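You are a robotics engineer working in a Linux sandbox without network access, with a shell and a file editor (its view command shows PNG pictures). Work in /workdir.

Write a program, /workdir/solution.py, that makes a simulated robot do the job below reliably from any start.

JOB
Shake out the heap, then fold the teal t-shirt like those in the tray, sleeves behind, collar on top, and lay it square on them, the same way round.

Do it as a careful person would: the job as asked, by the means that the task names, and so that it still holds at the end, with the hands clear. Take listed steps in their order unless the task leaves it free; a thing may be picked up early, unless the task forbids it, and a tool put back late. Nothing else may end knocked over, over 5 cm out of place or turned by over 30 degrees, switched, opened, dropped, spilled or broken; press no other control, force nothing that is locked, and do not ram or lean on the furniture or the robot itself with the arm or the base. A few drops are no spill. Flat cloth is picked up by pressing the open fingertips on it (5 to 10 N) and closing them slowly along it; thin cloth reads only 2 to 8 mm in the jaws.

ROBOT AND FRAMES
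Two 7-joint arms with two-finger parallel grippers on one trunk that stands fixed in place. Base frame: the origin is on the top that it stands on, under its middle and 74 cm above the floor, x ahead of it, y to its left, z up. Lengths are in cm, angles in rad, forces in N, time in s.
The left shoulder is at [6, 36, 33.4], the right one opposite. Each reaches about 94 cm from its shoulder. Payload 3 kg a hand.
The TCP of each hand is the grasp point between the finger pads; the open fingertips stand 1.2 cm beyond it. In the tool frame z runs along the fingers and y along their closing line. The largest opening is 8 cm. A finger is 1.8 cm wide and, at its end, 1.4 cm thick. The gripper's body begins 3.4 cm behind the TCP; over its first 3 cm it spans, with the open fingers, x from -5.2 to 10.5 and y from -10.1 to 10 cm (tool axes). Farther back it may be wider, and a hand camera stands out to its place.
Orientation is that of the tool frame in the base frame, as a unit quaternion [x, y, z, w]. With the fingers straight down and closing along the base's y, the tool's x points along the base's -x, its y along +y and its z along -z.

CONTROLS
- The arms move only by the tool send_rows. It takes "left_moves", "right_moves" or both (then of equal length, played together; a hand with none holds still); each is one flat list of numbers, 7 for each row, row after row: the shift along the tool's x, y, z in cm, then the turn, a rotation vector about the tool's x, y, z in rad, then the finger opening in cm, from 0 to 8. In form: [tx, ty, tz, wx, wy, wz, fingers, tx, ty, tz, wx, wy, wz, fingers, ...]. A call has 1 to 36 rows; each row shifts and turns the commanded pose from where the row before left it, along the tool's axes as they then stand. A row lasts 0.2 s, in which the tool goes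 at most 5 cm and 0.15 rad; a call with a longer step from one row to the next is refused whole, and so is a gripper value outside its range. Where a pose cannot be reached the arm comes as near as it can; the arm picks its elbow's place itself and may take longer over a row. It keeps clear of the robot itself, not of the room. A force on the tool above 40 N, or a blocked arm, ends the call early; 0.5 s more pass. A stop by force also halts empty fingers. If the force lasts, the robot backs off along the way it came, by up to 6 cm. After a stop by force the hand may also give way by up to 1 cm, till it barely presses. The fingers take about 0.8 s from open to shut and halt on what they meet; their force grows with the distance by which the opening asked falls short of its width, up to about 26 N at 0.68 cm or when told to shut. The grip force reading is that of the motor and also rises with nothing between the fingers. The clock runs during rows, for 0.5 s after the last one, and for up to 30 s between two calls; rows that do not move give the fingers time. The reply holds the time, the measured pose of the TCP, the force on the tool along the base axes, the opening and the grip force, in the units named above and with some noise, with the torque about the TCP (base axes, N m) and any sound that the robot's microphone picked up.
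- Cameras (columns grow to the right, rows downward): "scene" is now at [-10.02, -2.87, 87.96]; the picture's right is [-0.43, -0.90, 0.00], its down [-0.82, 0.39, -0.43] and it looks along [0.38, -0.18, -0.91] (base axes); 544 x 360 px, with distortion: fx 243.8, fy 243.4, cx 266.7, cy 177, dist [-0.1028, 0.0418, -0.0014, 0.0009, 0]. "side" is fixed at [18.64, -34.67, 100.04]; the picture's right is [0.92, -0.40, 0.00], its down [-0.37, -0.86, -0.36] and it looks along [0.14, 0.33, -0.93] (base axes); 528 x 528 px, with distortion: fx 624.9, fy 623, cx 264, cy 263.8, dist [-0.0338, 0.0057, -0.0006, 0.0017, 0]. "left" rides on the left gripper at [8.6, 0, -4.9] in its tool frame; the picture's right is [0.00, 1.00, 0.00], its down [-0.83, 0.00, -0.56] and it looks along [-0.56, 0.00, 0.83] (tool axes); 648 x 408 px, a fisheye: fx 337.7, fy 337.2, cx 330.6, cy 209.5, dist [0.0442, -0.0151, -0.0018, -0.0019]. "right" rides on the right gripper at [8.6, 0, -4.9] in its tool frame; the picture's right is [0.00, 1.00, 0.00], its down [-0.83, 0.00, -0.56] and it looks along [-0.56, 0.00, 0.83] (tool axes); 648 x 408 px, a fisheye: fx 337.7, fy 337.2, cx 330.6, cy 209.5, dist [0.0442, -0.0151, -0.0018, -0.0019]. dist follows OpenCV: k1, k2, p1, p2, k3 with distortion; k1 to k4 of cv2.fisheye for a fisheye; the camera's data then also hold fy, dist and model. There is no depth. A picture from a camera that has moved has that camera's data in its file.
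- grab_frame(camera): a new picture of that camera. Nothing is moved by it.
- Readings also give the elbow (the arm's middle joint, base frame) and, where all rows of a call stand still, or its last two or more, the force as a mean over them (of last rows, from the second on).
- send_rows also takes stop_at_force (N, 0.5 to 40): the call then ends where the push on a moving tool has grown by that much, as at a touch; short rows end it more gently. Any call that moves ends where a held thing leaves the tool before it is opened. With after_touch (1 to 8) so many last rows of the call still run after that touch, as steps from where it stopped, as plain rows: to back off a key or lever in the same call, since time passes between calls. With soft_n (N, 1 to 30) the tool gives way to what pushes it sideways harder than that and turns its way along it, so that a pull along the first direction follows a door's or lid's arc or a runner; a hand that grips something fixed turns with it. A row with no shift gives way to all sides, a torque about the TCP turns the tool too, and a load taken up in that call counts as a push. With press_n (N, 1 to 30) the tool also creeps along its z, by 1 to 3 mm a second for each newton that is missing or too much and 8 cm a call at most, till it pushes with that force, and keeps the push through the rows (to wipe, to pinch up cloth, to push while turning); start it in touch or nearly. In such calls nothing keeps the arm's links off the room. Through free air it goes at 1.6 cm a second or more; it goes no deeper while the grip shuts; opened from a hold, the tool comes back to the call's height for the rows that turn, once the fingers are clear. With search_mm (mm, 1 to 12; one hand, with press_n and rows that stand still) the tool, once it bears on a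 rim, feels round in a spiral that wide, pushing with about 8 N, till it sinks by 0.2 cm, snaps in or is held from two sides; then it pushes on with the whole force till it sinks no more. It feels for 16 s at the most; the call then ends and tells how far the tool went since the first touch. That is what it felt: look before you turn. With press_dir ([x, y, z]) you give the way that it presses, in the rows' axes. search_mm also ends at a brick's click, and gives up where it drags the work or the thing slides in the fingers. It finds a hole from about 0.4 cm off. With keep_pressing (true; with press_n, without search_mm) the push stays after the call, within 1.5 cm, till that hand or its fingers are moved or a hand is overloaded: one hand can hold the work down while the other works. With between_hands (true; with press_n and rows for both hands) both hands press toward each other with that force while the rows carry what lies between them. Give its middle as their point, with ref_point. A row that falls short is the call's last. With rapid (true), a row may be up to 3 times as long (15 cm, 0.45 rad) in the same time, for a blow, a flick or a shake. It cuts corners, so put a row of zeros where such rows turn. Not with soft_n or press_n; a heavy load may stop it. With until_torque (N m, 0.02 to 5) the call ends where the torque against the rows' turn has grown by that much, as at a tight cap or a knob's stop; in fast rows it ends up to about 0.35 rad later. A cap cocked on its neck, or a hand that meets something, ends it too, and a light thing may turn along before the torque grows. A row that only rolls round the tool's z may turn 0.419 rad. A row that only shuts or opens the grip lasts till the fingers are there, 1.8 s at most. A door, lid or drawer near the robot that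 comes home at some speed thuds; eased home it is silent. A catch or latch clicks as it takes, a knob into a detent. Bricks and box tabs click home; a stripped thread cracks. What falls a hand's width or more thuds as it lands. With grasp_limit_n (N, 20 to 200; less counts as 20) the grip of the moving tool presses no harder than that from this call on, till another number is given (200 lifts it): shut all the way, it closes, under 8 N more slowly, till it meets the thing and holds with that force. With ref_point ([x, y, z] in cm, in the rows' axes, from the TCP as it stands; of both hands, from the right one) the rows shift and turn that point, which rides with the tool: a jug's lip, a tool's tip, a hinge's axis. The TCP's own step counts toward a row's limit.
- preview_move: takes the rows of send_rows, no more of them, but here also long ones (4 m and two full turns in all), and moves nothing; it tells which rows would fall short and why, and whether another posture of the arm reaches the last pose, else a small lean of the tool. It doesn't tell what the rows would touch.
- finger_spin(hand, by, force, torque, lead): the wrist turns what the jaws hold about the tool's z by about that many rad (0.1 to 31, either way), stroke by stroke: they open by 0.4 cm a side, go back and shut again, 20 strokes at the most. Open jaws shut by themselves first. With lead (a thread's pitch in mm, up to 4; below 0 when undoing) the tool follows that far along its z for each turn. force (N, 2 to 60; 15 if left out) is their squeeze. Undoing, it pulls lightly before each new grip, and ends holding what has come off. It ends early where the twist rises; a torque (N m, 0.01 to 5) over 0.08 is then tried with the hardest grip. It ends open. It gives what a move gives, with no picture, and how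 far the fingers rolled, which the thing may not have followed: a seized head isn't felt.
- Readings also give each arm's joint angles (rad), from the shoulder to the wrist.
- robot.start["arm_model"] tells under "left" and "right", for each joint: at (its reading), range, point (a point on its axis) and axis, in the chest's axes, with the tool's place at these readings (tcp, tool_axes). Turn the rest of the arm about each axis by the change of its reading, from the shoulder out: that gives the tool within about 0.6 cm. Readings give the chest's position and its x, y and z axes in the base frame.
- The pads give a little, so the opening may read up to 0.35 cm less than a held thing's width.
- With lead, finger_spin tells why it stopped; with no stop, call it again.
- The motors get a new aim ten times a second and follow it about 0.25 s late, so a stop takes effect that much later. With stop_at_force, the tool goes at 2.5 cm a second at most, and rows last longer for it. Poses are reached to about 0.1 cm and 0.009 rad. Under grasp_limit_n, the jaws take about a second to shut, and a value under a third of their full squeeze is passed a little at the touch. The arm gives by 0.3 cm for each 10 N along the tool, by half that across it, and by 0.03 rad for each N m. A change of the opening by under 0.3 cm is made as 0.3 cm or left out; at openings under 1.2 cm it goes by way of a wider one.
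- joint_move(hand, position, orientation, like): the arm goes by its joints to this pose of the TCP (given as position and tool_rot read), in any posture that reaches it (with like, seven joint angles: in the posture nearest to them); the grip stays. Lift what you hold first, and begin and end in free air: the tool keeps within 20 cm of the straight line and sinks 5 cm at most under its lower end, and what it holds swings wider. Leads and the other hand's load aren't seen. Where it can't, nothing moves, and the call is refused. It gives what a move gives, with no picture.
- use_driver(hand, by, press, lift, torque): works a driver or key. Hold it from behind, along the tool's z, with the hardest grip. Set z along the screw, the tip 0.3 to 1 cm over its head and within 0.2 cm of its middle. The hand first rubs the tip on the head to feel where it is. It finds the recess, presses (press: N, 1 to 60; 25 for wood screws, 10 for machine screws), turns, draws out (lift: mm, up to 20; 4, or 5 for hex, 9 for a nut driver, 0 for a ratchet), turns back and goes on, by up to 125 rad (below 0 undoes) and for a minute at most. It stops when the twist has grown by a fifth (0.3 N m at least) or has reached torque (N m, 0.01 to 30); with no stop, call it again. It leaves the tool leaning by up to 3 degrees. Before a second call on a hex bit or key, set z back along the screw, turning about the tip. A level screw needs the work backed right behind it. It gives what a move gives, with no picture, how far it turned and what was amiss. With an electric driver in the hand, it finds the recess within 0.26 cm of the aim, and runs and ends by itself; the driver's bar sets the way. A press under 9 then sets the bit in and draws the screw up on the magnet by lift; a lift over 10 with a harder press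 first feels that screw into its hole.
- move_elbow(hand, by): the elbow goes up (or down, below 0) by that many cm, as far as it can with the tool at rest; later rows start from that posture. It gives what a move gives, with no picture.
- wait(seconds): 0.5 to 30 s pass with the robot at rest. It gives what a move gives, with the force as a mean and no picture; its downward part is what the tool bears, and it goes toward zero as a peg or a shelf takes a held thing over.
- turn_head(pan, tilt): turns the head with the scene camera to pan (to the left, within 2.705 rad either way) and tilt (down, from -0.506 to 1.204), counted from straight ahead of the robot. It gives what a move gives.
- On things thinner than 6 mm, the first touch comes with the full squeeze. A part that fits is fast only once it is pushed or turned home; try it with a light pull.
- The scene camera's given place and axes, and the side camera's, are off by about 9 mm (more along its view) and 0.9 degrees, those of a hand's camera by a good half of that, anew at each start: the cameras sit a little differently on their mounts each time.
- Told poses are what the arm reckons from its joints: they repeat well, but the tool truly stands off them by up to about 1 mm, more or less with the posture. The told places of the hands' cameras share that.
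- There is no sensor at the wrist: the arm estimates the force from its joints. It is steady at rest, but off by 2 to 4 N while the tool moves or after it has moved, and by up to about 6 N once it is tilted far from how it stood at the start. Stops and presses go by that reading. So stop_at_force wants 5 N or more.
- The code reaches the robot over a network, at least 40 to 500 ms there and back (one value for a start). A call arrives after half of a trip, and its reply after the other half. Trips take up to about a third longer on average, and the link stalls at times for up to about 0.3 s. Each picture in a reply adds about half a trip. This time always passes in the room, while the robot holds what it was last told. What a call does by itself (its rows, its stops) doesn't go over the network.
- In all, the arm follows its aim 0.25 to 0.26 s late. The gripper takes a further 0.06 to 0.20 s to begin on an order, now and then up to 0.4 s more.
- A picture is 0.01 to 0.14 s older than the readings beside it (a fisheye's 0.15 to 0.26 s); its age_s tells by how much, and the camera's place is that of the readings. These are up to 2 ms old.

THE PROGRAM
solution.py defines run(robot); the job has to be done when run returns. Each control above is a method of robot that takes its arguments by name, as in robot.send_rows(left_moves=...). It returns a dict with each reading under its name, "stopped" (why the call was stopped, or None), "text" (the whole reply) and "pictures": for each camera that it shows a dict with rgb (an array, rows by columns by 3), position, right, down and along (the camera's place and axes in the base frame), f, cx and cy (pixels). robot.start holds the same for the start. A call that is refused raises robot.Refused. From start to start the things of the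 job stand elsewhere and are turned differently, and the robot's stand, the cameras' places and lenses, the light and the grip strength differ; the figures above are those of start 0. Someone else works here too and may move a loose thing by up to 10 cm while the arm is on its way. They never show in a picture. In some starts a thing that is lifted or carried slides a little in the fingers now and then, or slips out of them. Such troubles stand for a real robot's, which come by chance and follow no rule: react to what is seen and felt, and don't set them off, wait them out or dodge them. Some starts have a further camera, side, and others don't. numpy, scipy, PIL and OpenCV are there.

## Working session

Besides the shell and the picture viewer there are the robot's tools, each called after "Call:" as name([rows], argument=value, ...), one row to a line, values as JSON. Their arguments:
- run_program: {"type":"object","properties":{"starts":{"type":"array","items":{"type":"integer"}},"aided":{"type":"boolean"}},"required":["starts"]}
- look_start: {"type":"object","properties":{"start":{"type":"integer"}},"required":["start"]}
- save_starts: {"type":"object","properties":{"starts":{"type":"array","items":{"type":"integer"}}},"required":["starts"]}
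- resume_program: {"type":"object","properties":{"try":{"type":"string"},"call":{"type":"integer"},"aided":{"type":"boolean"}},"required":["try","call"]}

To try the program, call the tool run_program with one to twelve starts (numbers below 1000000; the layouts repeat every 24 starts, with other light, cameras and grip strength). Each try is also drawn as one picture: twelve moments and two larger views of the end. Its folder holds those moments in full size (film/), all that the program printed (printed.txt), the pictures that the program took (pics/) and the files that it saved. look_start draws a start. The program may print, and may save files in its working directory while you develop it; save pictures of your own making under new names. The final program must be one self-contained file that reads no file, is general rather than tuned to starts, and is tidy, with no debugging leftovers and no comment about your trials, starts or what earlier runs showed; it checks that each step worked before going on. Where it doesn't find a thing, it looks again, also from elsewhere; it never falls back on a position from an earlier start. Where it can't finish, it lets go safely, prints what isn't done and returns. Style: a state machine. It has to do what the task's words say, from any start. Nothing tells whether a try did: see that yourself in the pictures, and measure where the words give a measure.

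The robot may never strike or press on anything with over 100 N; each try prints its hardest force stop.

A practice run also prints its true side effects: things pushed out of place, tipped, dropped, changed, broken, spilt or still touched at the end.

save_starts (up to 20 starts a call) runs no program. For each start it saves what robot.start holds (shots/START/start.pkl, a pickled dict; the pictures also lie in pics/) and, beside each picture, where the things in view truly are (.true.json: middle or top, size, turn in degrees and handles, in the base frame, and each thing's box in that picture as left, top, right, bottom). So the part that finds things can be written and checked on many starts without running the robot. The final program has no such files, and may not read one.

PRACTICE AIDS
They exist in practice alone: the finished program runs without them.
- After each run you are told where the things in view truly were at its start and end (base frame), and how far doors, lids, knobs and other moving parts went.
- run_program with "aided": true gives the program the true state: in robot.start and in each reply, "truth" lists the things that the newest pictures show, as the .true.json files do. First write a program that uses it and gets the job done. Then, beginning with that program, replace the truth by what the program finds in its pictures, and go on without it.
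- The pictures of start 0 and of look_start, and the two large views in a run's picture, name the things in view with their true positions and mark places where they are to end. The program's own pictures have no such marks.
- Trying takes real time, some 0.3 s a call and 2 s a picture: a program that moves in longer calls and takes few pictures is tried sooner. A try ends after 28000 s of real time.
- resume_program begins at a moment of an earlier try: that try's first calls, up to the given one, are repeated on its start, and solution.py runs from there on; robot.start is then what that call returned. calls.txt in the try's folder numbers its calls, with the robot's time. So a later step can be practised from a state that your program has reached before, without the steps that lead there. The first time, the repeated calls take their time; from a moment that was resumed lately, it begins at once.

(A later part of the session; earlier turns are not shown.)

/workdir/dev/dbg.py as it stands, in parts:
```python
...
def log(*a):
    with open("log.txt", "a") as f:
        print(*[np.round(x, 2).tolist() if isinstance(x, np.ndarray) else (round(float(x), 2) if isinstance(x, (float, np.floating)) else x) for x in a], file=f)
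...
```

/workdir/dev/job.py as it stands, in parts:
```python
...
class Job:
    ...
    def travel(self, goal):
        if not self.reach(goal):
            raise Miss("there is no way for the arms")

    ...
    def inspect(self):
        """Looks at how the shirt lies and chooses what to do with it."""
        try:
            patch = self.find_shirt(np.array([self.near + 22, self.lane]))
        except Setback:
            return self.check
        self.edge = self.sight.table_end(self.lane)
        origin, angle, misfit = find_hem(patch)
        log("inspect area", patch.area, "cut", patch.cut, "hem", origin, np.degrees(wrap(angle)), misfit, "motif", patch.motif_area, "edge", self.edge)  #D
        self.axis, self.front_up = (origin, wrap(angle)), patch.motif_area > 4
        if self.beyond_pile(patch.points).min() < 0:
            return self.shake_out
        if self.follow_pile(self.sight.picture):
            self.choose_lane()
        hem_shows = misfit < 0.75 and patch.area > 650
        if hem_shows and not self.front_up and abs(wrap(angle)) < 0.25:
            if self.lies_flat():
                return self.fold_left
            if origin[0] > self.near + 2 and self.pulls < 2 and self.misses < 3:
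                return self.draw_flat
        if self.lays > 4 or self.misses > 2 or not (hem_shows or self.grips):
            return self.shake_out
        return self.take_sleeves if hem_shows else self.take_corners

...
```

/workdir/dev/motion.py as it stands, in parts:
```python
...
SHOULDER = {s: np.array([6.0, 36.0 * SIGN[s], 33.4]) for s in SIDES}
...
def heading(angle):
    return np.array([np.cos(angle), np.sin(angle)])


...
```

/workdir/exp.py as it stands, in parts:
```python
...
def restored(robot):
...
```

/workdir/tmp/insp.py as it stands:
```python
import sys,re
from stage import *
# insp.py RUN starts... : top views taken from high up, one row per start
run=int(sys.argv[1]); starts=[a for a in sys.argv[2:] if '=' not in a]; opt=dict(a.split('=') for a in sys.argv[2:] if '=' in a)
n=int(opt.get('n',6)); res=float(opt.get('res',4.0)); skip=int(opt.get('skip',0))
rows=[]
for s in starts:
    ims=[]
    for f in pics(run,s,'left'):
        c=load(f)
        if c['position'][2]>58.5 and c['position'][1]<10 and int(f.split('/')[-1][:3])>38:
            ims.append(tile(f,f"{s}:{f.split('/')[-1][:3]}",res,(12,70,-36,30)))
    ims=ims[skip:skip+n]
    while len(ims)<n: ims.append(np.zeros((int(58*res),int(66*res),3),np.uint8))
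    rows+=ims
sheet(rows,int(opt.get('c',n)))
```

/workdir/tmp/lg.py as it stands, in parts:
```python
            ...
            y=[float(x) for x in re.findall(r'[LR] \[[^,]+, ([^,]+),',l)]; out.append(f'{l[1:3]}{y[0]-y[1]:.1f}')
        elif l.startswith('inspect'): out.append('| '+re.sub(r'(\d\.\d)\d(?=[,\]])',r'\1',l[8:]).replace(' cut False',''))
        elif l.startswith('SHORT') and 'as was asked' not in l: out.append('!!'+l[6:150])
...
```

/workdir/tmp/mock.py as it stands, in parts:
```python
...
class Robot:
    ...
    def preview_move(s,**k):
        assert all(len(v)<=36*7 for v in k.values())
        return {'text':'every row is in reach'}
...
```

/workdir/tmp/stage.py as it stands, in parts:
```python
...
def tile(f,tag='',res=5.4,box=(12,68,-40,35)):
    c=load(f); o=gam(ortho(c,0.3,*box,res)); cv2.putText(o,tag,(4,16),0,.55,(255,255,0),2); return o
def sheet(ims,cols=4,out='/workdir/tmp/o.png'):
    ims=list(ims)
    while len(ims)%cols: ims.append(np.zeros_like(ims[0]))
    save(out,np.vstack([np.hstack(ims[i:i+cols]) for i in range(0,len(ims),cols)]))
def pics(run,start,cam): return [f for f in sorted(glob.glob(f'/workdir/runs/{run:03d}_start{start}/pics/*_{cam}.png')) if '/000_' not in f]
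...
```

```bash
cd /workdir; cat tmp/sm.py; for s in 36 39 31 24 30 42; do echo == $s; grep -B2 -A2 "^SHORT" runs/042_start$s/log.txt | grep -v "TRUTH\|SETBACK" | sed 's/ real=[0-9]*//; s/(the readings.*//' | cut -c1-260; done
```

```text
import sys,re
run=int(sys.argv[1])
for s in sys.argv[2:]:
    print('=====',s)
    for l in open(f'/workdir/runs/{run:03d}_start{s}/log.txt'):
        l=l.strip()
        if l.startswith('[STATE'): print('\n'+l.split(']')[0][7:],l.split()[2],end=' | ')
        elif l.startswith(('TRUTH','[up','[laid','[landed','[stacked','calibrate','tail','unsettled')): continue
        elif l.startswith('[pinched'): print('gaps',re.findall(r'gap=(\S+)',l),end=' ')
        else: print(l[:260],end='; ')
    print()
== 36
tail [35.41, -27.63] [0.06, 1.0]
SHORT stopped in row 20 (right hand): the force on the tool passed its limit at 40 N 
tail [37.09, -26.62] [-0.17, 0.99]
--
[STATE take_corners] t=116.6 L [48.78, -1.98, 51.89, 0.0, -0.44, -0.0] gap=3.53 F=[0.3, -0.7, 0.5] E=[22.0, 26.0, 60.0] R [40.98, -76.03, 28.01, 0.2, 0.0, 0.0] gap=3.49 F=[0.8, 0.3, -0.1] E=[12.0, -42.0, 65.0]
corners 0.58 [26.77, 21.09] [57.71, -15.62]
SHORT stopped in row 13 (left hand): the force on the tool passed its limit at 40 N 
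[STATE recover] t=129.6 L [27.73, 19.83, 1.3, -0.88, -0.06, 0.08] gap=2.12 F=[1.1, -0.4, 1.7] E=[19.0, 26.0, 62.0] R [56.56, -14.54, 1.52, 2.27, 0.0, -0.0] gap=2.12 F=[-0.2, -0.3, 0.2] E=[29.0, -26.0, 55.0]
== 39
follow 575 [0.26, -0.04]
[STATE take_sleeves] t=184.6 L [46.36, -7.49, 52.44, 0.0, -0.35, 0.0] gap=3.52 F=[1.0, -0.1, -0.8] E=[21.0, 24.0, 60.0] R [40.94, -76.03, 28.0, 0.2, 0.0, 0.0] gap=3.55 F=[-1.3, -0.8, -1.1] E=[12.0, -42.0, 65.0]
SHORT stopped in row 11 (left hand): the force on the tool passed its limit at 40 N 
[STATE recover] t=195.9 L [30.28, 14.84, 1.27, -1.58, 0.0, 0.0] gap=3.54 F=[-0.1, -0.8, -0.2] E=[19.0, 24.0, 61.0] R [29.7, -28.9, 1.5, 1.55, -0.01, -0.44] gap=3.15 F=[0.3, -0.3, -0.5] E=[21.0, -32.0, 62.0]
== 31
tail [37.99, -31.77] [0.18, 0.98]
SHORT stopped in row 15 (right hand): the force on the tool passed its limit at 40 N 
tail [39.99, -27.76] [-0.22, 0.98]
== 24
tail [46.8, -30.49] [-0.29, 0.96]
SHORT stopped in row 12 (right hand): the force on the tool passed its limit at 40 N 
tail [46.67, -30.61] [-0.29, 0.96]
SHORT stopped in row 16 (right hand): the force on the tool passed its limit at 40 N 
tail [45.81, -30.28] [-0.04, 1.0]
== 30
[STATE take_corners] t=94.8 L [44.53, -7.5, 52.4, -0.0, -0.35, 0.0] gap=3.51 F=[0.8, 1.3, 0.3] E=[20.0, 25.0, 61.0] R [41.13, -76.01, 27.98, 0.2, -0.0, 0.0] gap=3.51 F=[0.8, -0.5, 0.4] E=[12.0, -43.0, 65.0]
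corners 1.31 [27.11, 16.64] [58.24, -20.5]
SHORT stopped in row 14 (left hand): the force on the tool passed its limit at 40 N 
[STATE recover] t=107.1 L [28.06, 15.21, 1.28, -0.88, 0.0, 0.0] gap=1.44 F=[0.8, 0.1, 1.4] E=[19.0, 24.0, 61.0] R [56.82, -19.61, 1.44, 2.27, -0.0, -0.0] gap=1.48 F=[0.7, -0.7, 2.1] E=[29.0, -29.0, 56.0]
== 42
[pinched] t=238.4 L [43.99, 16.01, 10.03, -1.57, 0.0, 0.0] gap=0.35 F=[-0.6, -1.8, -1.1] E=[17.0, 29.0, 63.0] R [39.04, -23.23, 1.49, 1.45, 0.0, 0.0] gap=0.28 F=[-1.2, 1.0, 2.2] E=[23.0, -29.0, 60.0]
[STATE open_out] t=238.4 L [43.99, 16.01, 10.03, -1.57, 0.0, 0.0] gap=0.35 F=[-0.6, -1.8, -1.1] E=[17.0, 29.0, 63.0] R [39.04, -23.23, 1.49, 1.45, 0.0, 0.0] gap=0.28 F=[-1.2, 1.0, 2.2] E=[23.0, -29.0, 60.0]
SHORT stopped in row 1 (right hand): the force on the tool passed its limit at 40 N 
[STATE recover] t=239.2 L [43.98, 16.0, 10.04, -1.57, 0.0, 0.0] gap=0.35 F=[0.4, -1.0, -0.7] E=[17.0, 29.0, 63.0] R [39.06, -23.23, 1.52, 1.45, 0.01, 0.0] gap=0.28 F=[1.1, 0.7, 3.3] E=[23.0, -29.0, 60.0]
--
strained {'left': array([ 5.90898799e+01, -2.88425120e+01,  2.20000000e+00, -1.57579888e+00,
       -1.75088550e-03, -3.49995621e-01])}
SHORT stopped in row 11 (left hand): the force on the tool passed its limit at 40 N 
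[STATE recover] t=368.5 L [60.18, 17.88, 1.25, -1.38, 0.0, 0.0] gap=4.15 F=[-1.6, -0.8, 0.4] E=[30.0, 28.0, 54.0] R [40.97, -76.02, 28.03, 0.2, 0.0, 0.0] gap=3.5 F=[0.9, 0.7, -0.6] E=[12.0, -42.0, 65.0]
--
[pinched] t=451.4 L [58.04, 3.74, 1.47, -2.26, 0.0, 0.0] gap=0.45 F=[-1.4, 1.2, 6.9] E=[29.0, 22.0, 52.0] R [28.18, -32.26, 1.48, 0.87, -0.25, -0.3] gap=0.25 F=[-2.2, 0.1, 9.0] E=[21.0, -35.0, 62.0]
[STATE withdraw] t=451.4 L [58.04, 3.74, 1.47, -2.26, 0.0, 0.0] gap=0.45 F=[-1.4, 1.2, 6.9] E=[29.0, 22.0, 52.0] R [28.18, -32.26, 1.48, 0.87, -0.25, -0.3] gap=0.25 F=[-2.2, 0.1, 9.0] E=[21.0, -35.0, 62.0]
SHORT stopped in row 3 (right hand): the force on the tool passed its limit at 40 N 
```

```bash
cd /workdir && sed -i "s/'unsettled'))/'unsettled','follow','pile','lane'))/" tmp/sm.py; python3 tmp/sm.py 42 40 44 38 39 42 | sed 's/inspect area/A/; s/cut False //; s/(the readings[^;]*;//' | cut -c1-210 | awk '!(/^recover/ && length($0)<24)' | head -150
```

```text
===== 40

survey t=0.0 | 
shake_out t=40.1 | refused left [23.17, -24.27, 14.2, -1.76, -0.0, -0.0] it found no way there; nothing moved; refused left [30.62, -43.26, 14.2, -1.27, 0.1, -0.33] it found no way there; nothing moved; refused
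inspect t=40.1 | A 322.8 hem [32.72, -31.22] -154.48 3.5 motif 0.0 edge 68.0; 
shake_out t=43.7 | refused left [28.67, -26.54, 14.2, -1.85, -0.0, -0.0] it found no way there; nothing moved; refused left [30.7, -43.22, 14.2, -1.28, 0.1, -0.34] it found no way there; nothing moved; refused 
inspect t=43.7 | refused left [11.17, -33.8, 56.47, 0.0, -0.08, -0.0] it found no way there; nothing moved; refused left [11.17, -33.8, 56.47, 0.0, -0.08, -0.0] it found no way there; nothing moved; refused lef
check t=50.8 | check [-8.5, -10.41] [8.51, 10.36] 331.04 20.72 print -0.01 -0.03 0.02 overhang -0.39; SETBACK the shirt is neither on the table nor on the pile; 
inspect t=57.2 | refused left [11.17, -33.8, 56.47, 0.0, -0.08, -0.0] it found no way there; nothing moved; refused left [11.17, -33.8, 56.47, 0.0, -0.08, -0.0] it found no way there; nothing moved; refused lef
check t=64.6 | check [-8.5, -10.45] [8.63, 10.33] 331.2 20.48 print 0.01 -0.03 0.02 overhang -0.27; SETBACK the shirt is neither on the table nor on the pile; 
inspect t=71.5 | refused left [11.17, -33.8, 56.47, 0.0, -0.08, -0.0] it found no way there; nothing moved; refused left [11.17, -33.8, 56.47, 0.0, -0.08, -0.0] it found no way there; nothing moved; refused lef
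check t=80.5 | check [-8.5, -10.48] [8.63, 10.32] 331.28 20.32 print 0.01 -0.07 -0.02 overhang -0.27; SETBACK the shirt is neither on the table nor on the pile; 
inspect t=87.4 | refused left [11.07, -33.8, 56.47, 0.0, -0.08, -0.0] it found no way there; nothing moved; refused left [11.07, -33.8, 56.47, 0.0, -0.08, -0.0] it found no way there; nothing moved; refused lef
check t=95.7 | check [-8.51, -10.41] [8.5, 10.36] 331.12 20.8 print -0.02 -0.07 0.05 overhang -0.39; SETBACK the shirt is neither on the table nor on the pile; 
inspect t=102.6 | refused left [11.17, -33.8, 56.47, 0.0, -0.08, -0.0] it found no way there; nothing moved; refused left [11.17, -33.8, 56.47, 0.0, -0.08, -0.0] it found no way there; nothing moved; refused le
check t=111.7 | check [-8.5, -10.41] [8.63, 10.36] 331.2 20.56 print 0.0 -0.04 -0.03 overhang -0.27; SETBACK the shirt is neither on the table nor on the pile; 
inspect t=118.0 | refused left [11.07, -33.7, 56.47, 0.0, -0.08, -0.0] it found no way there; nothing moved; refused left [11.07, -33.7, 56.47, 0.0, -0.08, -0.0] it found no way there; nothing moved; refused le
check t=125.5 | check [-8.5, -10.41] [8.63, 10.35] 331.12 20.84 print 0.0 -0.01 0.01 overhang -0.27; SETBACK the shirt is neither on the table nor on the pile; 
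inspect t=132.4 | refused left [11.07, -33.7, 56.47, 0.0, -0.08, -0.0] it found no way there; nothing moved; refused left [11.07, -33.7, 56.47, 0.0, -0.08, -0.0] it found no way there; nothing moved; refused le
check t=140.6 | check [-8.5, -10.41] [8.55, 10.35] 330.56 20.8 print -0.02 -0.05 0.11 overhang -0.35; SETBACK the shirt is neither on the table nor on the pile; 
inspect t=146.8 | refused left [11.07, -33.8, 56.47, 0.0, -0.08, -0.0] it found no way there; nothing moved; refused left [11.07, -33.8, 56.47, 0.0, -0.08, -0.0] it found no way there; nothing moved; refused le
check t=154.3 | check [-8.5, -10.41] [8.62, 10.36] 330.88 20.52 print -0.02 -0.03 0.08 overhang -0.28; SETBACK the shirt is neither on the table nor on the pile; 
withdraw t=161.2 | 
===== 44

survey t=0.0 | 
shake_out t=43.6 | gaps ['0.48', '7.99'] 
hang t=53.6 | 
take_end t=65.0 | gaps ['0.48', '0.31'] 
open_out t=77.6 | 
inspect t=91.3 | A 973.2 hem [52.92, 6.55] -150.17 1.49 motif 0.0 edge 58.0; 
take_corners t=99.8 | corners 0.5 [27.55, 21.87] [59.01, -14.15]; gaps ['0.48', '0.34'] 
lay_out t=114.3 | 
inspect t=132.5 | A 893.48 hem [33.68, -1.82] -3.96 0.44 motif 0.0 edge 59.4; tips [[25.04, 20.24], [24.75, 24.11]]; 
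draw_flat t=140.2 | gaps ['0.34', '0.37'] 
inspect t=162.6 | A 1411.16 hem [20.12, -2.59] -0.05 0.53 motif 0.0 edge 59.6; tips [[25.35, 32.96], [20.9, 36.26]]; 
take_sleeves t=171.4 | gaps ['0.48', '0.44'] 
lay_out t=186.0 | 
inspect t=201.4 | A 940.64 hem [33.29, -1.75] -6.09 0.42 motif 0.0 edge 60.8; tips [[25.43, 21.83], [22.54, 26.18]]; 
draw_flat t=209.0 | gaps ['0.34', '0.37'] 
inspect t=231.8 | A 1352.6 hem [20.47, -3.14] -1.87 0.6 motif 0.0 edge 59.6; tips [[20.85, 35.81], [20.02, 36.34]]; 
take_sleeves t=240.1 | gaps ['0.44', '0.51'] 
lay_out t=253.0 | 
inspect t=268.2 | 
check t=290.4 | check [-8.71, -10.53] [8.56, 10.41] 337.36 20.96 print 0.02 -0.02 0.38 overhang -0.26; SETBACK the shirt is neither on the table nor on the pile; 
inspect t=298.0 | 
check t=316.2 | check [-8.69, -10.53] [8.58, 10.4] 336.84 20.92 print 0.04 -0.0 0.29 overhang -0.28; SETBACK the shirt is neither on the table nor on the pile; 
inspect t=323.8 | 
check t=342.3 | check [-8.69, -10.53] [8.58, 10.4] 337.4 21.08 print 0.02 -0.04 0.38 overhang -0.28; SETBACK the shirt is neither on the table nor on the pile; 
inspect t=349.9 | 
check t=368.3 | check [-8.71, -10.53] [8.56, 10.41] 337.2 21.16 print -0.01 -0.02 0.46 overhang -0.26; SETBACK the shirt is neither on the table nor on the pile; 
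inspect t=375.7 | 
check t=394.1 | check [-8.69, -10.53] [8.58, 10.43] 337.52 21.0 print 0.03 -0.0 0.32 overhang -0.28; SETBACK the shirt is neither on the table nor on the pile; 
inspect t=401.6 | 
check t=420.1 | check [-8.69, -10.53] [8.6, 10.41] 337.16 20.92 print 0.04 -0.01 0.34 overhang -0.28; SETBACK the shirt is neither on the table nor on the pile; 
inspect t=427.7 | 
check t=446.3 | check [-8.69, -10.53] [8.58, 10.43] 337.16 21.08 print 0.03 -0.01 0.32 overhang -0.28; SETBACK the shirt is neither on the table nor on the pile; 
withdraw t=453.9 | 
===== 38

survey t=0.0 | 
shake_out t=38.2 | refused left [25.38, -24.4, 14.2, -1.32, 0.0, -0.0] it found no way there; nothing moved; gaps ['0.46', '8.0'] 
hang t=49.2 | 
take_end t=60.6 | 
shake_out t=70.1 | gaps ['0.5', '8.0'] 
hang t=79.5 | 
take_end t=90.0 | 
shake_out t=99.9 | gaps ['0.53', '8.0'] 
hang t=107.8 | 
take_end t=118.4 | 
shake_out t=128.2 | gaps ['0.48', '8.0'] 
hang t=136.7 | 
take_end t=148.7 | 
shake_out t=157.9 | gaps ['0.42', '8.0'] 
hang t=167.3 | 
take_end t=177.8 | 
shake_out t=187.7 | gaps ['0.42', '8.0'] 
hang t=195.7 | 
take_end t=207.3 | gaps ['0.4', '0.61'] 
open_out t=219.5 | 
inspect t=233.6 | A 896.76 hem [26.29, -7.2] -4.56 1.43 motif 0.0 edge 67.8; 
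take_corners t=241.6 | corners 8.61 [27.82, 13.37] [49.38, -25.99]; 
shake_out t=241.6 | gaps ['0.46', '3.49'] 
hang t=250.0 | 
take_end t=260.7 | 
shake_out t=271.2 | gaps ['0.63', '3.49'] 
hang t=279.7 | 
take_end t=290.9 | 
shake_out t=300.9 | gaps ['0.63', '3.49'] 
hang t=309.0 | 
take_end t=319.7 | gaps ['0.61', '0.48'] 
open_out t=331.0 | 
inspect t=344.1 | A 720.44 hem [42.8, 0.55] -136.51 0.57 motif 17.08 edge 67.6; 
take_sleeves t=352.5 | gaps ['0.32', '0.34'] 
lay_out t=364.9 | 
inspect t=379.7 | A 627.92 hem [65.28, -11.57] 176.47 1.1 motif 0.0 edge 67.4; 
shake_out t=386.6 | gaps ['0.53', '3.53'] 
hang t=397.0 | 
take_end t=407.5 | 
shake_out t=416.7 | gaps ['0.67', '3.53'] 
hang t=425.1 | 
take_end t=435.7 | 
shake_out t=444.9 | gaps ['0.55', '3.53'] 
withdraw t=453.6 | 
===== 39

survey t=0.0 | 
shake_out t=42.0 | refused left [23.8, -24.53, 14.2, -1.39, 0.0, -0.0] it found no way there; nothing moved; gaps ['0.53', '8.0'] 
hang t=51.5 | 
take_end t=63.2 | 
shake_out t=73.2 | gaps ['0.48', '8.0'] 
hang t=82.1 | 
take_end t=93.4 | gaps ['0.48', '0.4'] 
open_out t=106.1 | 
inspect t=120.0 | A 819.16 hem [27.48, -3.77] -4.72 1.08 motif 0.0 edge 67.8; 
take_corners t=128.0 | corners 4.85 [23.81, 14.87] [54.74, -16.91]; 
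shake_out t=128.0 | refused left [28.16, -28.41, 14.2, -1.68, -0.0, -0.0] it found no way there; nothing moved; gaps ['0.65', '3.49'] 
hang t=139.3 | 
take_end t=150.6 | gaps ['0.62', '0.57'] 
open_out t=163.2 | 
inspect t=176.8 | A 970.36 hem [56.64, -12.43] 171.84 0.29 motif 0.0 edge 67.8; 
take_sleeves t=184.6 | SHORT stopped in row 11 (left hand): the force on the tool passed its limit at 40 N  the commanded pose is now the measured one []; SETBACK the pinch was stopped; 
inspect t=200.3 | A 972.28 hem [56.64, -12.36] 171.93 0.31 motif 0.0 edge 67.8; 
take_sleeves t=208.8 | gaps ['0.49', '0.32'] 
lay_out t=222.7 | 
inspect t=238.4 | A 860.56 hem [40.71, -10.07] 2.17 0.37 motif 0.0 edge 67.8; tips [[25.85, 19.88], [21.31, 18.77]]; 
draw_flat t=245.1 | gaps ['0.26', '0.42'] 
inspect t=266.8 | A 1382.16 hem [23.06, -9.4] -1.33 0.36 motif 0.0 edge 67.8; tips [[24.67, 31.3], [23.41, 29.67]]; neck 0.53 39.4 0.54; 
take_sleeves t=274.7 | gaps ['0.34', '0.44'] 
lay_out t=287.8 | 
inspect t=302.6 | A 973.16 hem [38.29, -9.18] -0.03 0.33 motif 0.0 edge 67.8; tips [[25.65, 21.36], [23.41, 20.86]]; 
draw_flat t=310.6 | gaps ['0.28', '0.39'] 
inspect t=333.2 | A 1406.96 hem [22.85, -8.22] -4.27 0.45 motif 0.0 edge 67.8; tips [[25.66, 30.32], [23.2, 32.24]]; neck 2.03 39.57 0.45; 
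take_sleeves t=341.4 | gaps ['0.34', '0.42'] 
lay_out t=354.1 | 
inspect t=369.0 | A 1001.96 hem [37.2, -8.46] -1.5 0.36 motif 0.0 edge 67.8; tips [[25.71, 21.12], [24.29, 22.56]]; 
draw_flat t=376.3 | gaps ['0.39', '0.35'] 
inspect t=398.4 | A 1400.2 hem [22.76, -8.34] -0.92 0.48 motif 0.0 edge 67.8; tips [[25.25, 30.97], [23.28, 30.29]]; neck 1.12 39.58 0.5; 
take_sleeves t=406.8 | gaps ['0.44', '0.33'] 
lay_out t=420.4 | 
inspect t=435.2 | A 945.24 hem [37.13, -8.57] -1.25 0.43 motif 0.0 edge 67.8; tips [[25.29, 22.23], [24.27, 22.69]]; 
draw_flat t=443.2 | gaps ['0.35', '0.36'] 
withdraw t=465.8 | 
===== 42

survey t=0.0 | 
shake_out t=46.3 | gaps ['0.47', '8.0'] 
hang t=57.3 | 
take_end t=68.8 | gaps ['0.45', '0.42'] 
open_out t=81.6 | 
```

```bash
cd /workdir/tmp && python3 insp.py 42 44 38 39 42 n=6 c=6 res=4
```

```text
(no output)
```

View /workdir/tmp/o.png

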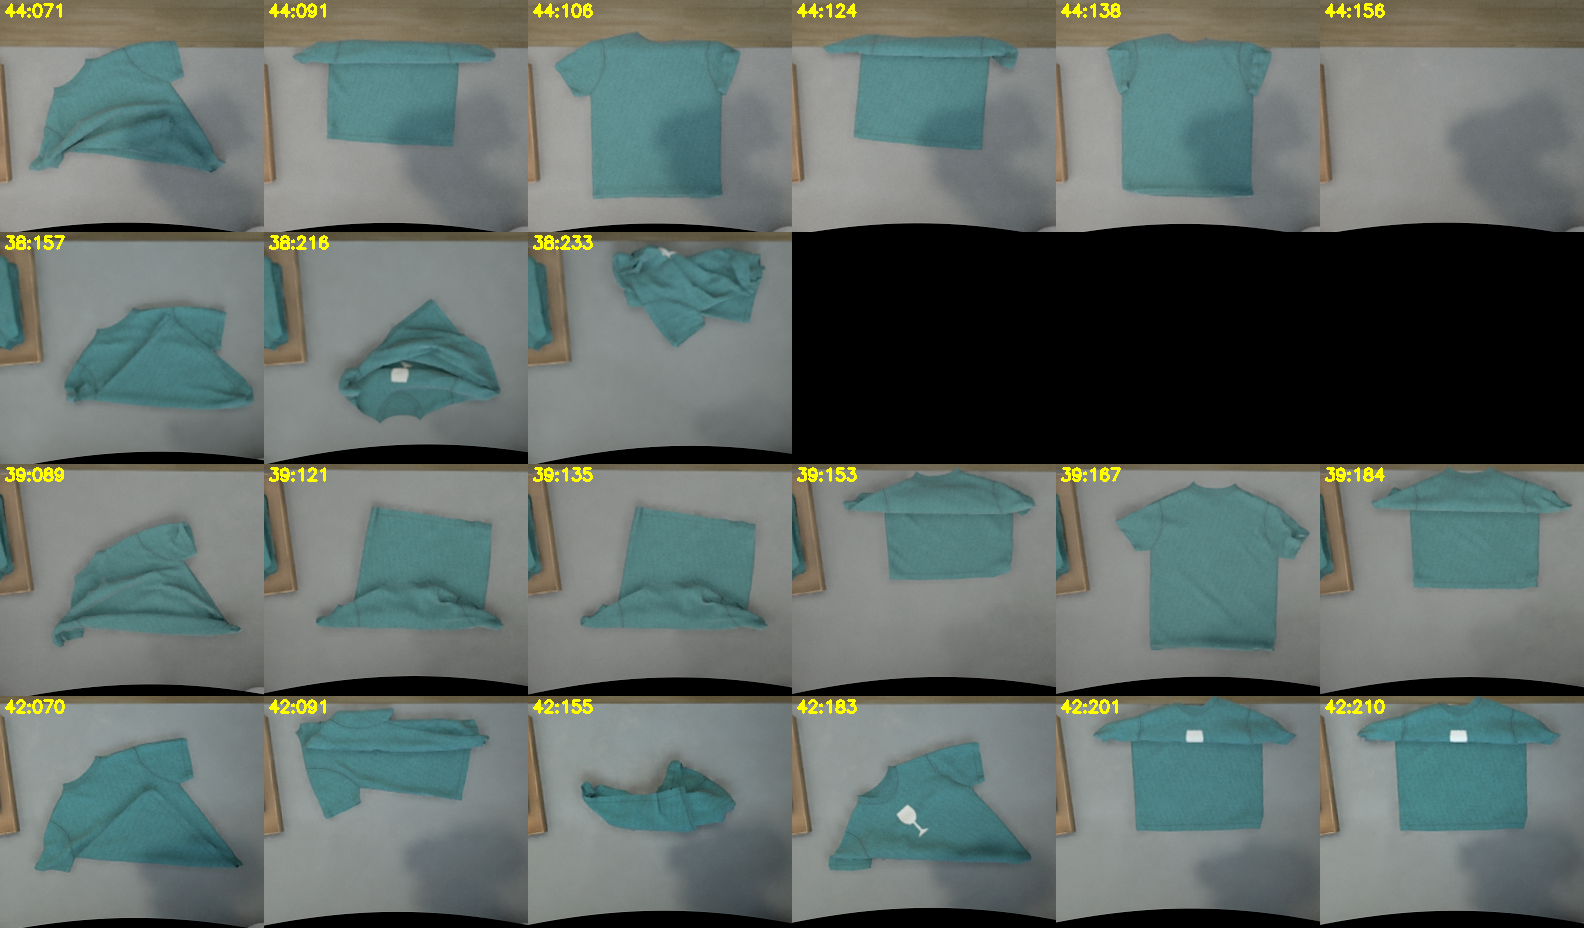

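```bash
cd /workdir && python3 tmp/sm.py 42 42 | sed 's/inspect area/A/; s/cut False //; s/(the readings[^;]*;//' | cut -c1-210 | head -24; grep -A1 "STATE take_end" runs/042_start38/log.txt | grep TRUTH | cut -c1-220;  grep -A2 "STATE take_end" runs/042_start38/log.txt | grep ^tail; cd tmp; python3 - <<'E'
from stage import *
ims=[tile(f,f.split('/')[-1][:3],5.5,(24,62,-38,22)) for f in pics(42,38,'right')]
sheet(ims,4)
E
```

```text
===== 42

survey t=0.0 | 
shake_out t=46.3 | gaps ['0.47', '8.0'] 
hang t=57.3 | 
take_end t=68.8 | gaps ['0.45', '0.42'] 
open_out t=81.6 | 
inspect t=95.8 | A 1077.96 hem [44.62, -20.39] 102.55 1.06 motif 0.0 edge 67.6; 
take_corners t=103.9 | corners 2.79 [27.37, -31.08] [54.45, 5.27]; gaps ['0.42', '0.33'] 
lay_out t=117.8 | 
inspect t=134.1 | A 870.48 hem [64.98, -7.95] 172.62 1.94 motif 0.0 edge 67.8; 
shake_out t=141.8 | gaps ['0.35', '3.52'] 
hang t=152.1 | 
take_end t=163.5 | 
shake_out t=174.4 | gaps ['0.5', '3.52'] 
hang t=183.3 | 
take_end t=194.6 | 
shake_out t=205.6 | gaps ['0.35', '3.52'] 
hang t=214.4 | 
take_end t=225.7 | gaps ['0.35', '0.28'] 
open_out t=238.4 | SHORT stopped in row 1 (right hand): the force on the tool passed its limit at 40 N  the commanded pose is now the measured one []; SETBACK stopped in row 1 (right hand): the force on the too
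recover t=239.2 | 
inspect t=255.5 | A 403.0 hem [35.97, -4.28] 1.08 1.42 motif 0.0 edge 68.0; 
shake_out t=260.1 | gaps ['0.55', '3.98'] 
  TRUTH  {'centre': [44.1, 9.9, 3.3], 'top_z': 11.1, 'own_corners': [[49.5, 17.1, 5.8], [46.5, 3.1, 0.2], [41.2, -3.6, 0.1], [45.1, 17.2, 8.1]], 'neck': [53.2, 10.5, 1.5], 'lies_open': 0.26}
  TRUTH  {'centre': [43.8, 2.1, 2.6], 'top_z': 10.9, 'own_corners': [[49.8, -13.4, 0.2], [35.7, -5.0, 3.4], [41.4, 17.5, 8.3], [45.2, -10.4, 0.8]], 'neck': [52.2, 1.9, 0.9], 'lies_open': 0.31}
  TRUTH  {'centre': [42.4, -3.2, 1.8], 'top_z': 10.3, 'own_corners': [[38.3, -22.8, 0.2], [35.3, -11.4, 2.2], [43.9, 14.6, 9.5], [53.6, -18.1, 0.6]], 'neck': [41.2, -1.1, 3.8], 'lies_open': 0.39}
  TRUTH  {'centre': [43.3, -1.3, 2.5], 'top_z': 10.4, 'own_corners': [[47.7, -8.3, 0.6], [45.6, -9.9, 1.5], [45.3, -13.7, 0.1], [44.0, 14.8, 8.7]], 'neck': [50.0, 0.3, 2.3], 'lies_open': 0.29}
  TRUTH  {'centre': [42.9, 1.5, 2.6], 'top_z': 10.4, 'own_corners': [[48.0, 18.7, 0.8], [49.0, 8.8, 3.0], [43.6, -15.2, 0.9], [37.4, -2.9, 0.8]], 'neck': [45.7, -9.9, 0.8], 'lies_open': 0.29}
  TRUTH  {'centre': [45.2, 2.6, 2.6], 'top_z': 11.0, 'own_corners': [[48.4, -20.3, 0.2], [41.5, -2.0, 0.1], [44.5, 16.4, 8.5], [39.5, -11.9, 1.0]], 'neck': [44.8, 9.5, 5.2], 'lies_open': 0.3}
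tail [43.61, -9.37] [-0.05, 1.0]
tail [42.23, -15.2] [0.1, 1.0]
tail [34.09, -23.15] [0.37, 0.93]
tail [37.55, -16.56] [0.48, 0.88]
tail [46.12, -16.3] [-0.35, 0.94]
tail [49.92, -20.44] [-0.42, 0.91]
```

View /workdir/tmp/o.png

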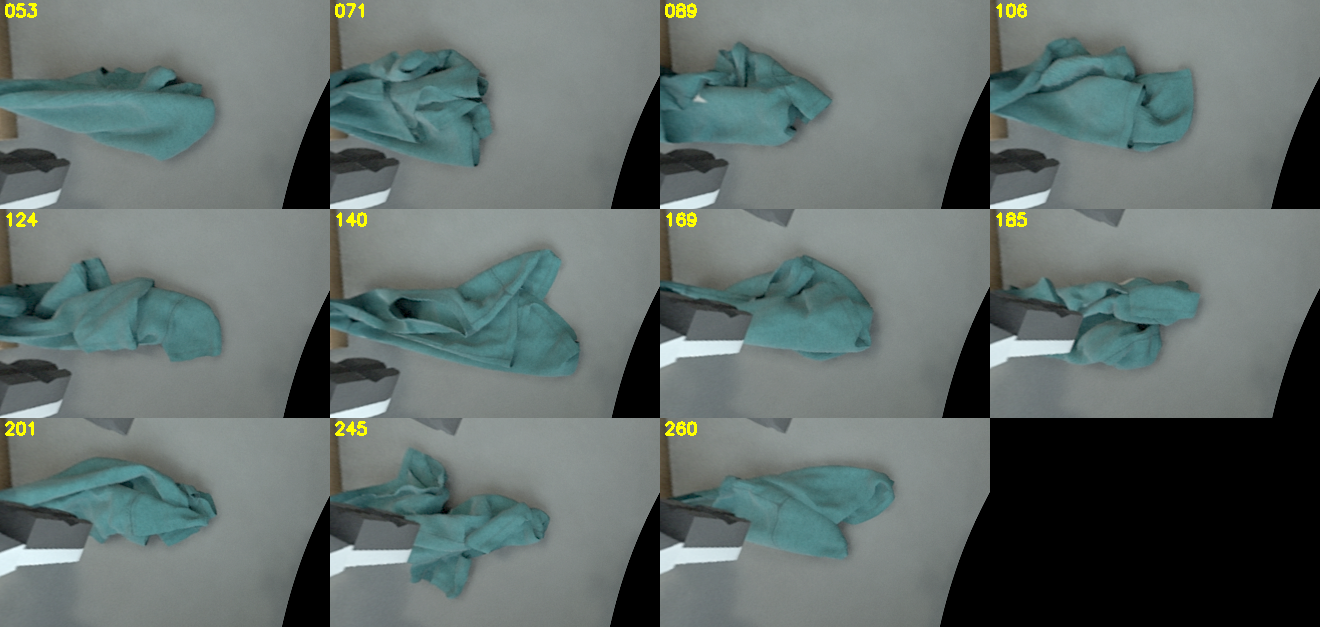

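```bash
cd /workdir && cat > ex/e2.py <<'E'
def run(robot):
    import re
    job = restored(robot); A = job.arms
    job.travel({"left": np.array([42, 0, 16, -1.57, 0, 0.0])})
    first = True
    for park in ([41, -76, 28, 0.2], [22, -86, 28, -0.3], [52, -56, 36, 0.4], [62, -46, 55, 0.6]):
        job.travel({"right": np.array([*park, 0, 0.0])})
        log("park", park, A.read["right_elbow"], A.read["right_joint angles"])
        for z in (2.0, 8.0, 14.0):
            for lean in (0.0, 0.35):
                out = []
                for b in (-15, 10, 25, 35, 50, 70):
                    path = [np.array([*(SHOULDER["right"][:2] + r * heading(np.radians(b))), z, -1.57, 0, -lean]) for r in range(33, 11, -1)]
                    rows = A.rows({"left": path}, 200.0, 3.0)
                    t = robot.preview_move(left_moves=np.ravel(rows["left"]).tolist())["text"]
                    if first and "every row" not in t: log(t[:600]); first = False
                    m = re.search(r"rows? (\d+)", t)
                    out.append(("other" in t and "O" or "other" not in t and "-") + str(34 - int(m.group(1)) if m and "every row" not in t else 0))
                log(" z", z, "lean", lean, out)
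E
python3 exp.py 35 12 ex/e2.py
```

```text
(no output)
```

Call:
run_program(starts=[12], aided=true)

```text
start 12: the program ran to its end; ended at 57 s after 149 calls; force stops 0; side effects: none; picture: runs/043_start12/film.png
truly, at the start (base frame, cm): teal t-shirt middle [23.7, -21.4, 3.2], its own corners (two of the hem, then the upper outer ends) [[31.4, -19.3, 0.1], [24.4, -21.6, 0.1], [16.9, -12.7, 0.1], [30.6, -27.8, 0.1]], the middle of its top edge [15.0, -20.8, 0.5], 21% lying open
truly, at the end (base frame, cm): teal t-shirt middle [23.7, -21.4, 3.2], its own corners (two of the hem, then the upper outer ends) [[31.4, -19.3, 0.1], [24.4, -21.6, 0.1], [16.9, -12.7, 0.1], [30.6, -27.8, 0.1]], the middle of its top edge [15.0, -20.8, 0.5], 21% lying open; folded teal t-shirt middle [46.8, 40.3, 1.4], turned 99.0 degrees; folded teal t-shirt middle [47.8, 41.5, 3.5], turned 102.0 degrees; t-shirt tray middle [47.4, 41.0, 1.2], turned 100.0 degrees
```

```bash
cd /workdir && cat runs/043_start12/log.txt | cut -c1-700
```

```text
park [41, -76, 28, 0.2] [11.71, -42.39, 64.89] [-0.812, 0.01, -0.038, 2.197, 0.0, 0.935, -1.049]
left hand would fall short: row 1, 2, 3, 4, 5, 6, 7, 8, 9, 10, 11, 12, 13, 14, 15, 16, 17, 18, 19, 20, 21, 22 (row 1: the arm is stretched; short by 7.6 cm and 0.0 rad; no clear posture reaches the last pose from here)
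 z 2.0 lean 0.0 ['-33', '-20', '-19', '-18', 'O15', '-15']
 z 2.0 lean 0.35 ['-33', '-19', '-18', '-16', '-13', '-13']
 z 8.0 lean 0.0 ['-33', '-20', '-19', 'O18', 'O18', 'O17']
 z 8.0 lean 0.35 ['-33', '-19', '-18', '-16', '-13', '-13']
 z 14.0 lean 0.0 ['-33', 'O21', 'O19', 'O19', 'O19', 'O17']
 z 14.0 lean 0.35 ['O24', 'O16', 'O15', '-15', '-14', '-0']
park [22, -86, 28, -0.3] [8.31, -43.49, 65.11] [-0.995, -0.012, -0.265, 2.224, -0.002, 0.929, -0.96]
 z 2.0 lean 0.0 ['-33', '-20', '-19', '-18', '-15', '-15']
 z 2.0 lean 0.35 ['-33', '-19', '-18', '-16', '-13', '-13']
 z 8.0 lean 0.0 ['-33', '-20', 'O19', 'O18', 'O18', 'O16']
 z 8.0 lean 0.35 ['O26', '-19', '-18', '-16', '-13', '-13']
 z 14.0 lean 0.0 ['-33', 'O21', 'O19', 'O19', 'O18', 'O16']
 z 14.0 lean 0.35 ['O24', 'O16', 'O15', '-15', '-13', '-0']
park [52, -56, 36, 0.4] [8.79, -37.2, 65.9] [-0.414, -0.161, 0.002, 2.18, 0.0, 1.121, -0.81]
 z 2.0 lean 0.0 ['-33', '-20', '-19', '-18', 'O15', 'O15']
 z 2.0 lean 0.35 ['-33', '-19', '-18', '-16', '-13', '-13']
 z 8.0 lean 0.0 ['-33', '-20', '-19', 'O18', 'O18', 'O18']
 z 8.0 lean 0.35 ['-33', '-19', '-18', '-16', '-13', '-13']
 z 14.0 lean 0.0 ['-33', 'O20', 'O16', 'O17', 'O18', 'O19']
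 z 14.0 lean 0.35 ['O19', 'O16', '-15', '-15', 'O13', 'O12']
park [62, -46, 55, 0.6] [16.21, -38.0, 64.4] [-0.281, 0.068, 0.11, 1.422, -0.009, 1.648, -0.777]
 z 2.0 lean 0.0 ['-33', '-20', '-19', '-18', '-15', 'O15']
 z 2.0 lean 0.35 ['-33', '-19', '-18', '-16', '-13', '-13']
 z 8.0 lean 0.0 ['-33', '-20', 'O20', 'O18', 'O17', 'O18']
 z 8.0 lean 0.35 ['-33', '-19', '-18', '-16', '-14', '-13']
 z 14.0 lean 0.0 ['-33', 'O18', 'O16', 'O16', 'O17', 'O19']
 z 14.0 lean 0.35 ['O17', 'O16', 'O16', '-15', '-14', 'O12']
```

```bash
cd /workdir && for s in 36 43 31 24 26 30 46; do echo "$s: $(grep -h '^lane\|^neck\|^check\|^measure\|^elbow\|^half' runs/042_start$s/log.txt | cut -c1-130 | tr '\n' '|') edge $(grep '^inspect' runs/042_start$s/log.txt | awk '{print $NF}' | tr '\n' ' ')"; grep -h "^follow" runs/042_start$s/log.txt | tr '\n' ' '; echo; done; cd tmp;  python3 insp.py 42 36 43 31 24 26 30 46 n=4 c=8 res=3
```

```text
36: lane -2.0|neck 2.03 40.45 0.52|half [-1.1, 0.13] -0.49 0.46 9.78|measure [20.58, -1.91] -0.01 width 17.96 length 43.3 out 0.24|measure [42.05, -2.02] -0.02 width 18.67 length 21.34 out 0.2|elbow left 6.4 [-5.01, 33.09, 64.0]|check [-10.19, -10.72] [9.65, 12.27] 398.88 19.56 print 0.32 -0.4 2.95 overhang 1.5| edge 67.2 67.2 67.2 67.2 
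follow 637 [0.21, 0.0] follow 633 [0.2, 0.02] follow 635 [0.21, 0.01] follow 641 [0.21, 0.01] follow 0 [0.0, 0.0] 
43: lane -9.5|neck 1.53 39.95 0.44|half [-1.28, 0.14] -0.01 0.37 9.68|measure [21.07, -10.1] 0.05 width 18.21 length 43.35 out 0.51|measure [43.28, -9.69] 0.1 width 18.72 length 22.67 out 0.36|elbow right -6.87 [21.52, -20.49, 57.62]|check [-10.3, -12.16] [9.28, 11.4] 398.92 20.32 print -0.56 -1.55 3.7 overhang 1.46| edge 67.8 67.8 67.8 
follow 569 [0.14, 0.03] follow 560 [0.15, 0.03] follow 573 [0.18, 0.05] follow 609 [0.09, -0.02] 
31: lane -9.5|neck 1.69 40.93 0.52|half [-0.58, 0.44] -1.43 0.52 9.04|half [-0.06, -0.14] 0.24 0.5 9.14|measure [21.0, -10.16] -0.04 width 17.36 length 43.57 out 0.32|measure [43.78, -9.4] -0.14 width 18.43 length 22.29 out 0.55|check [-9.43, -11.57] [9.56, 11.61] 395.08 22.4 print 0.75 -1.28 3.8 overhang 0.74| edge 67.6 67.6 67.6 
follow 565 [0.15, -0.02] follow 562 [0.13, -0.0] follow 563 [0.13, -0.0] follow 0 [0.0, 0.0] 
24: lane -7.0|neck 0.81 40.64 0.45|half [-0.83, 0.63] -1.57 0.4 9.89|measure [19.35, -8.49] -0.01 width 18.11 length 43.71 out 0.32|measure [42.27, -8.21] -0.02 width 19.31 length 22.04 out 0.22|elbow left 8.8 [-5.98, 35.5, 63.79]|check [-10.42, -11.51] [9.45, 11.57] 400.32 21.6 print -0.49 -1.16 3.6 overhang 1.47| edge 62.8 63.6 62.8 
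follow 615 [0.01, 0.21] follow 611 [0.03, 0.17] follow 609 [-0.0, 0.2] follow 0 [0.0, 0.0] 
26: lane -8.5|neck 1.55 40.81 0.47|half [-1.05, 0.38] -1.35 0.48 9.9|measure [21.14, -9.05] -0.03 width 18.45 length 43.66 out 0.19|measure [43.86, -9.16] -0.05 width 19.42 length 22.22 out 0.26|elbow left 6.6 [-4.49, 34.9, 64.29]|elbow right -6.32 [19.6, -18.2, 57.21]|check [-10.46, -12.09] [10.62, 11.52] 427.64 22.52 print -0.37 -2.09 3.69 overhang 1.74| edge 68.0 67.8 67.8 
follow 605 [0.05, -0.07] follow 604 [0.03, -0.07] follow 600 [0.05, -0.06] follow 661 [0.04, -0.06] 
30: lane -7.5|neck 0.51 41.37 0.5|half [-0.66, 0.38] -1.78 0.5 10.16|measure [20.99, -7.52] 0.01 width 18.43 length 43.98 out 0.35|measure [42.86, -7.05] 0.01 width 19.55 length 22.26 out 0.43|elbow right -6.73 [21.2, -19.09, 56.9]|check [-9.91, -11.53] [10.1, 11.38] 406.24 19.4 print 0.38 -1.54 3.4 overhang 1.24| edge 67.8 68.0 67.8 68.0 
follow 567 [-0.09, -0.18] follow 573 [-0.02, -0.09] follow 571 [-0.04, -0.12] follow 569 [-0.03, -0.08] follow 0 [0.0, 0.0] 
46: lane -8.5|neck 0.54 40.74 0.5|half [-0.92, 0.71] -1.41 0.44 9.5|measure [21.35, -10.27] 0.03 width 17.68 length 43.88 out 0.36|measure [44.28, -9.12] 0.02 width 18.59 length 22.01 out 0.16|elbow left 6.21 [-3.4, 34.19, 64.58]|check [-9.8, -10.59] [9.26, 11.63] 384.52 22.72 print -0.09 -0.7 3.58 overhang 0.98| edge 67.8 68.0 67.8 
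follow 597 [0.01, -0.09] follow 594 [0.06, -0.05] follow 600 [0.1, -0.09] follow 616 [-0.24, -0.05] 
```

View /workdir/tmp/o.png

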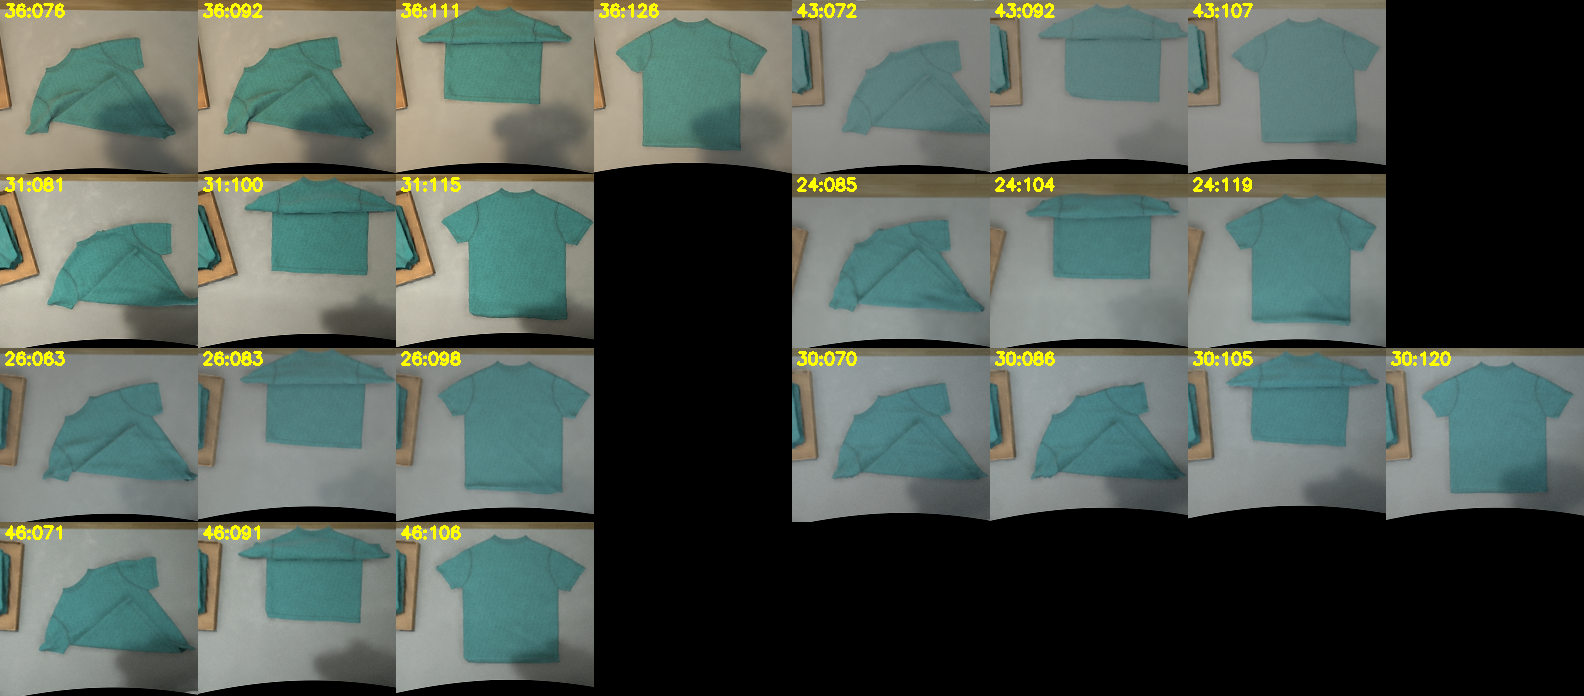

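```bash
cd /workdir/tmp && cat > fin.py <<'E'
import sys
from stage import *
# fin.py RUN starts... : strip, packet, before stacking, on pile (top, side) for finished tries
run=int(sys.argv[1]); ims=[]; H=236
def fit(im,tag,w):
    im=im.astype(np.float32); m=np.median(im[...,1]); im=np.clip((im/m)**1.3*125,0,255).astype(np.uint8)
    s=min(w/im.shape[1],H/im.shape[0]); im=cv2.resize(im,None,fx=s,fy=s,interpolation=cv2.INTER_CUBIC)
    o=np.zeros((H,w,3),np.uint8); o[:im.shape[0],:im.shape[1]]=im[:H,:w]; cv2.putText(o,tag,(4,16),0,.5,(255,255,0),2); return o
for s in sys.argv[2:]:
    P=pics(run,s,'left'); rd=lambda f:cv2.imread(f)[...,::-1]
    ims.append(np.hstack([fit(rd(f)[b[1]:b[3],b[0]:b[2]],s+':'+f.split('/')[-1][:3],w) for f,b,w in ((P[-7],(240,0,420,290),150),(P[-5],(200,10,460,290),220),(P[-4],(0,0,648,408),375),(P[-2],(190,30,470,270),275),(P[-1],(170,60,560,380),290))]))
sheet(ims,1)
E
python3 fin.py 42 36 43 31 24 26 30 46
```

```text
(no output)
```

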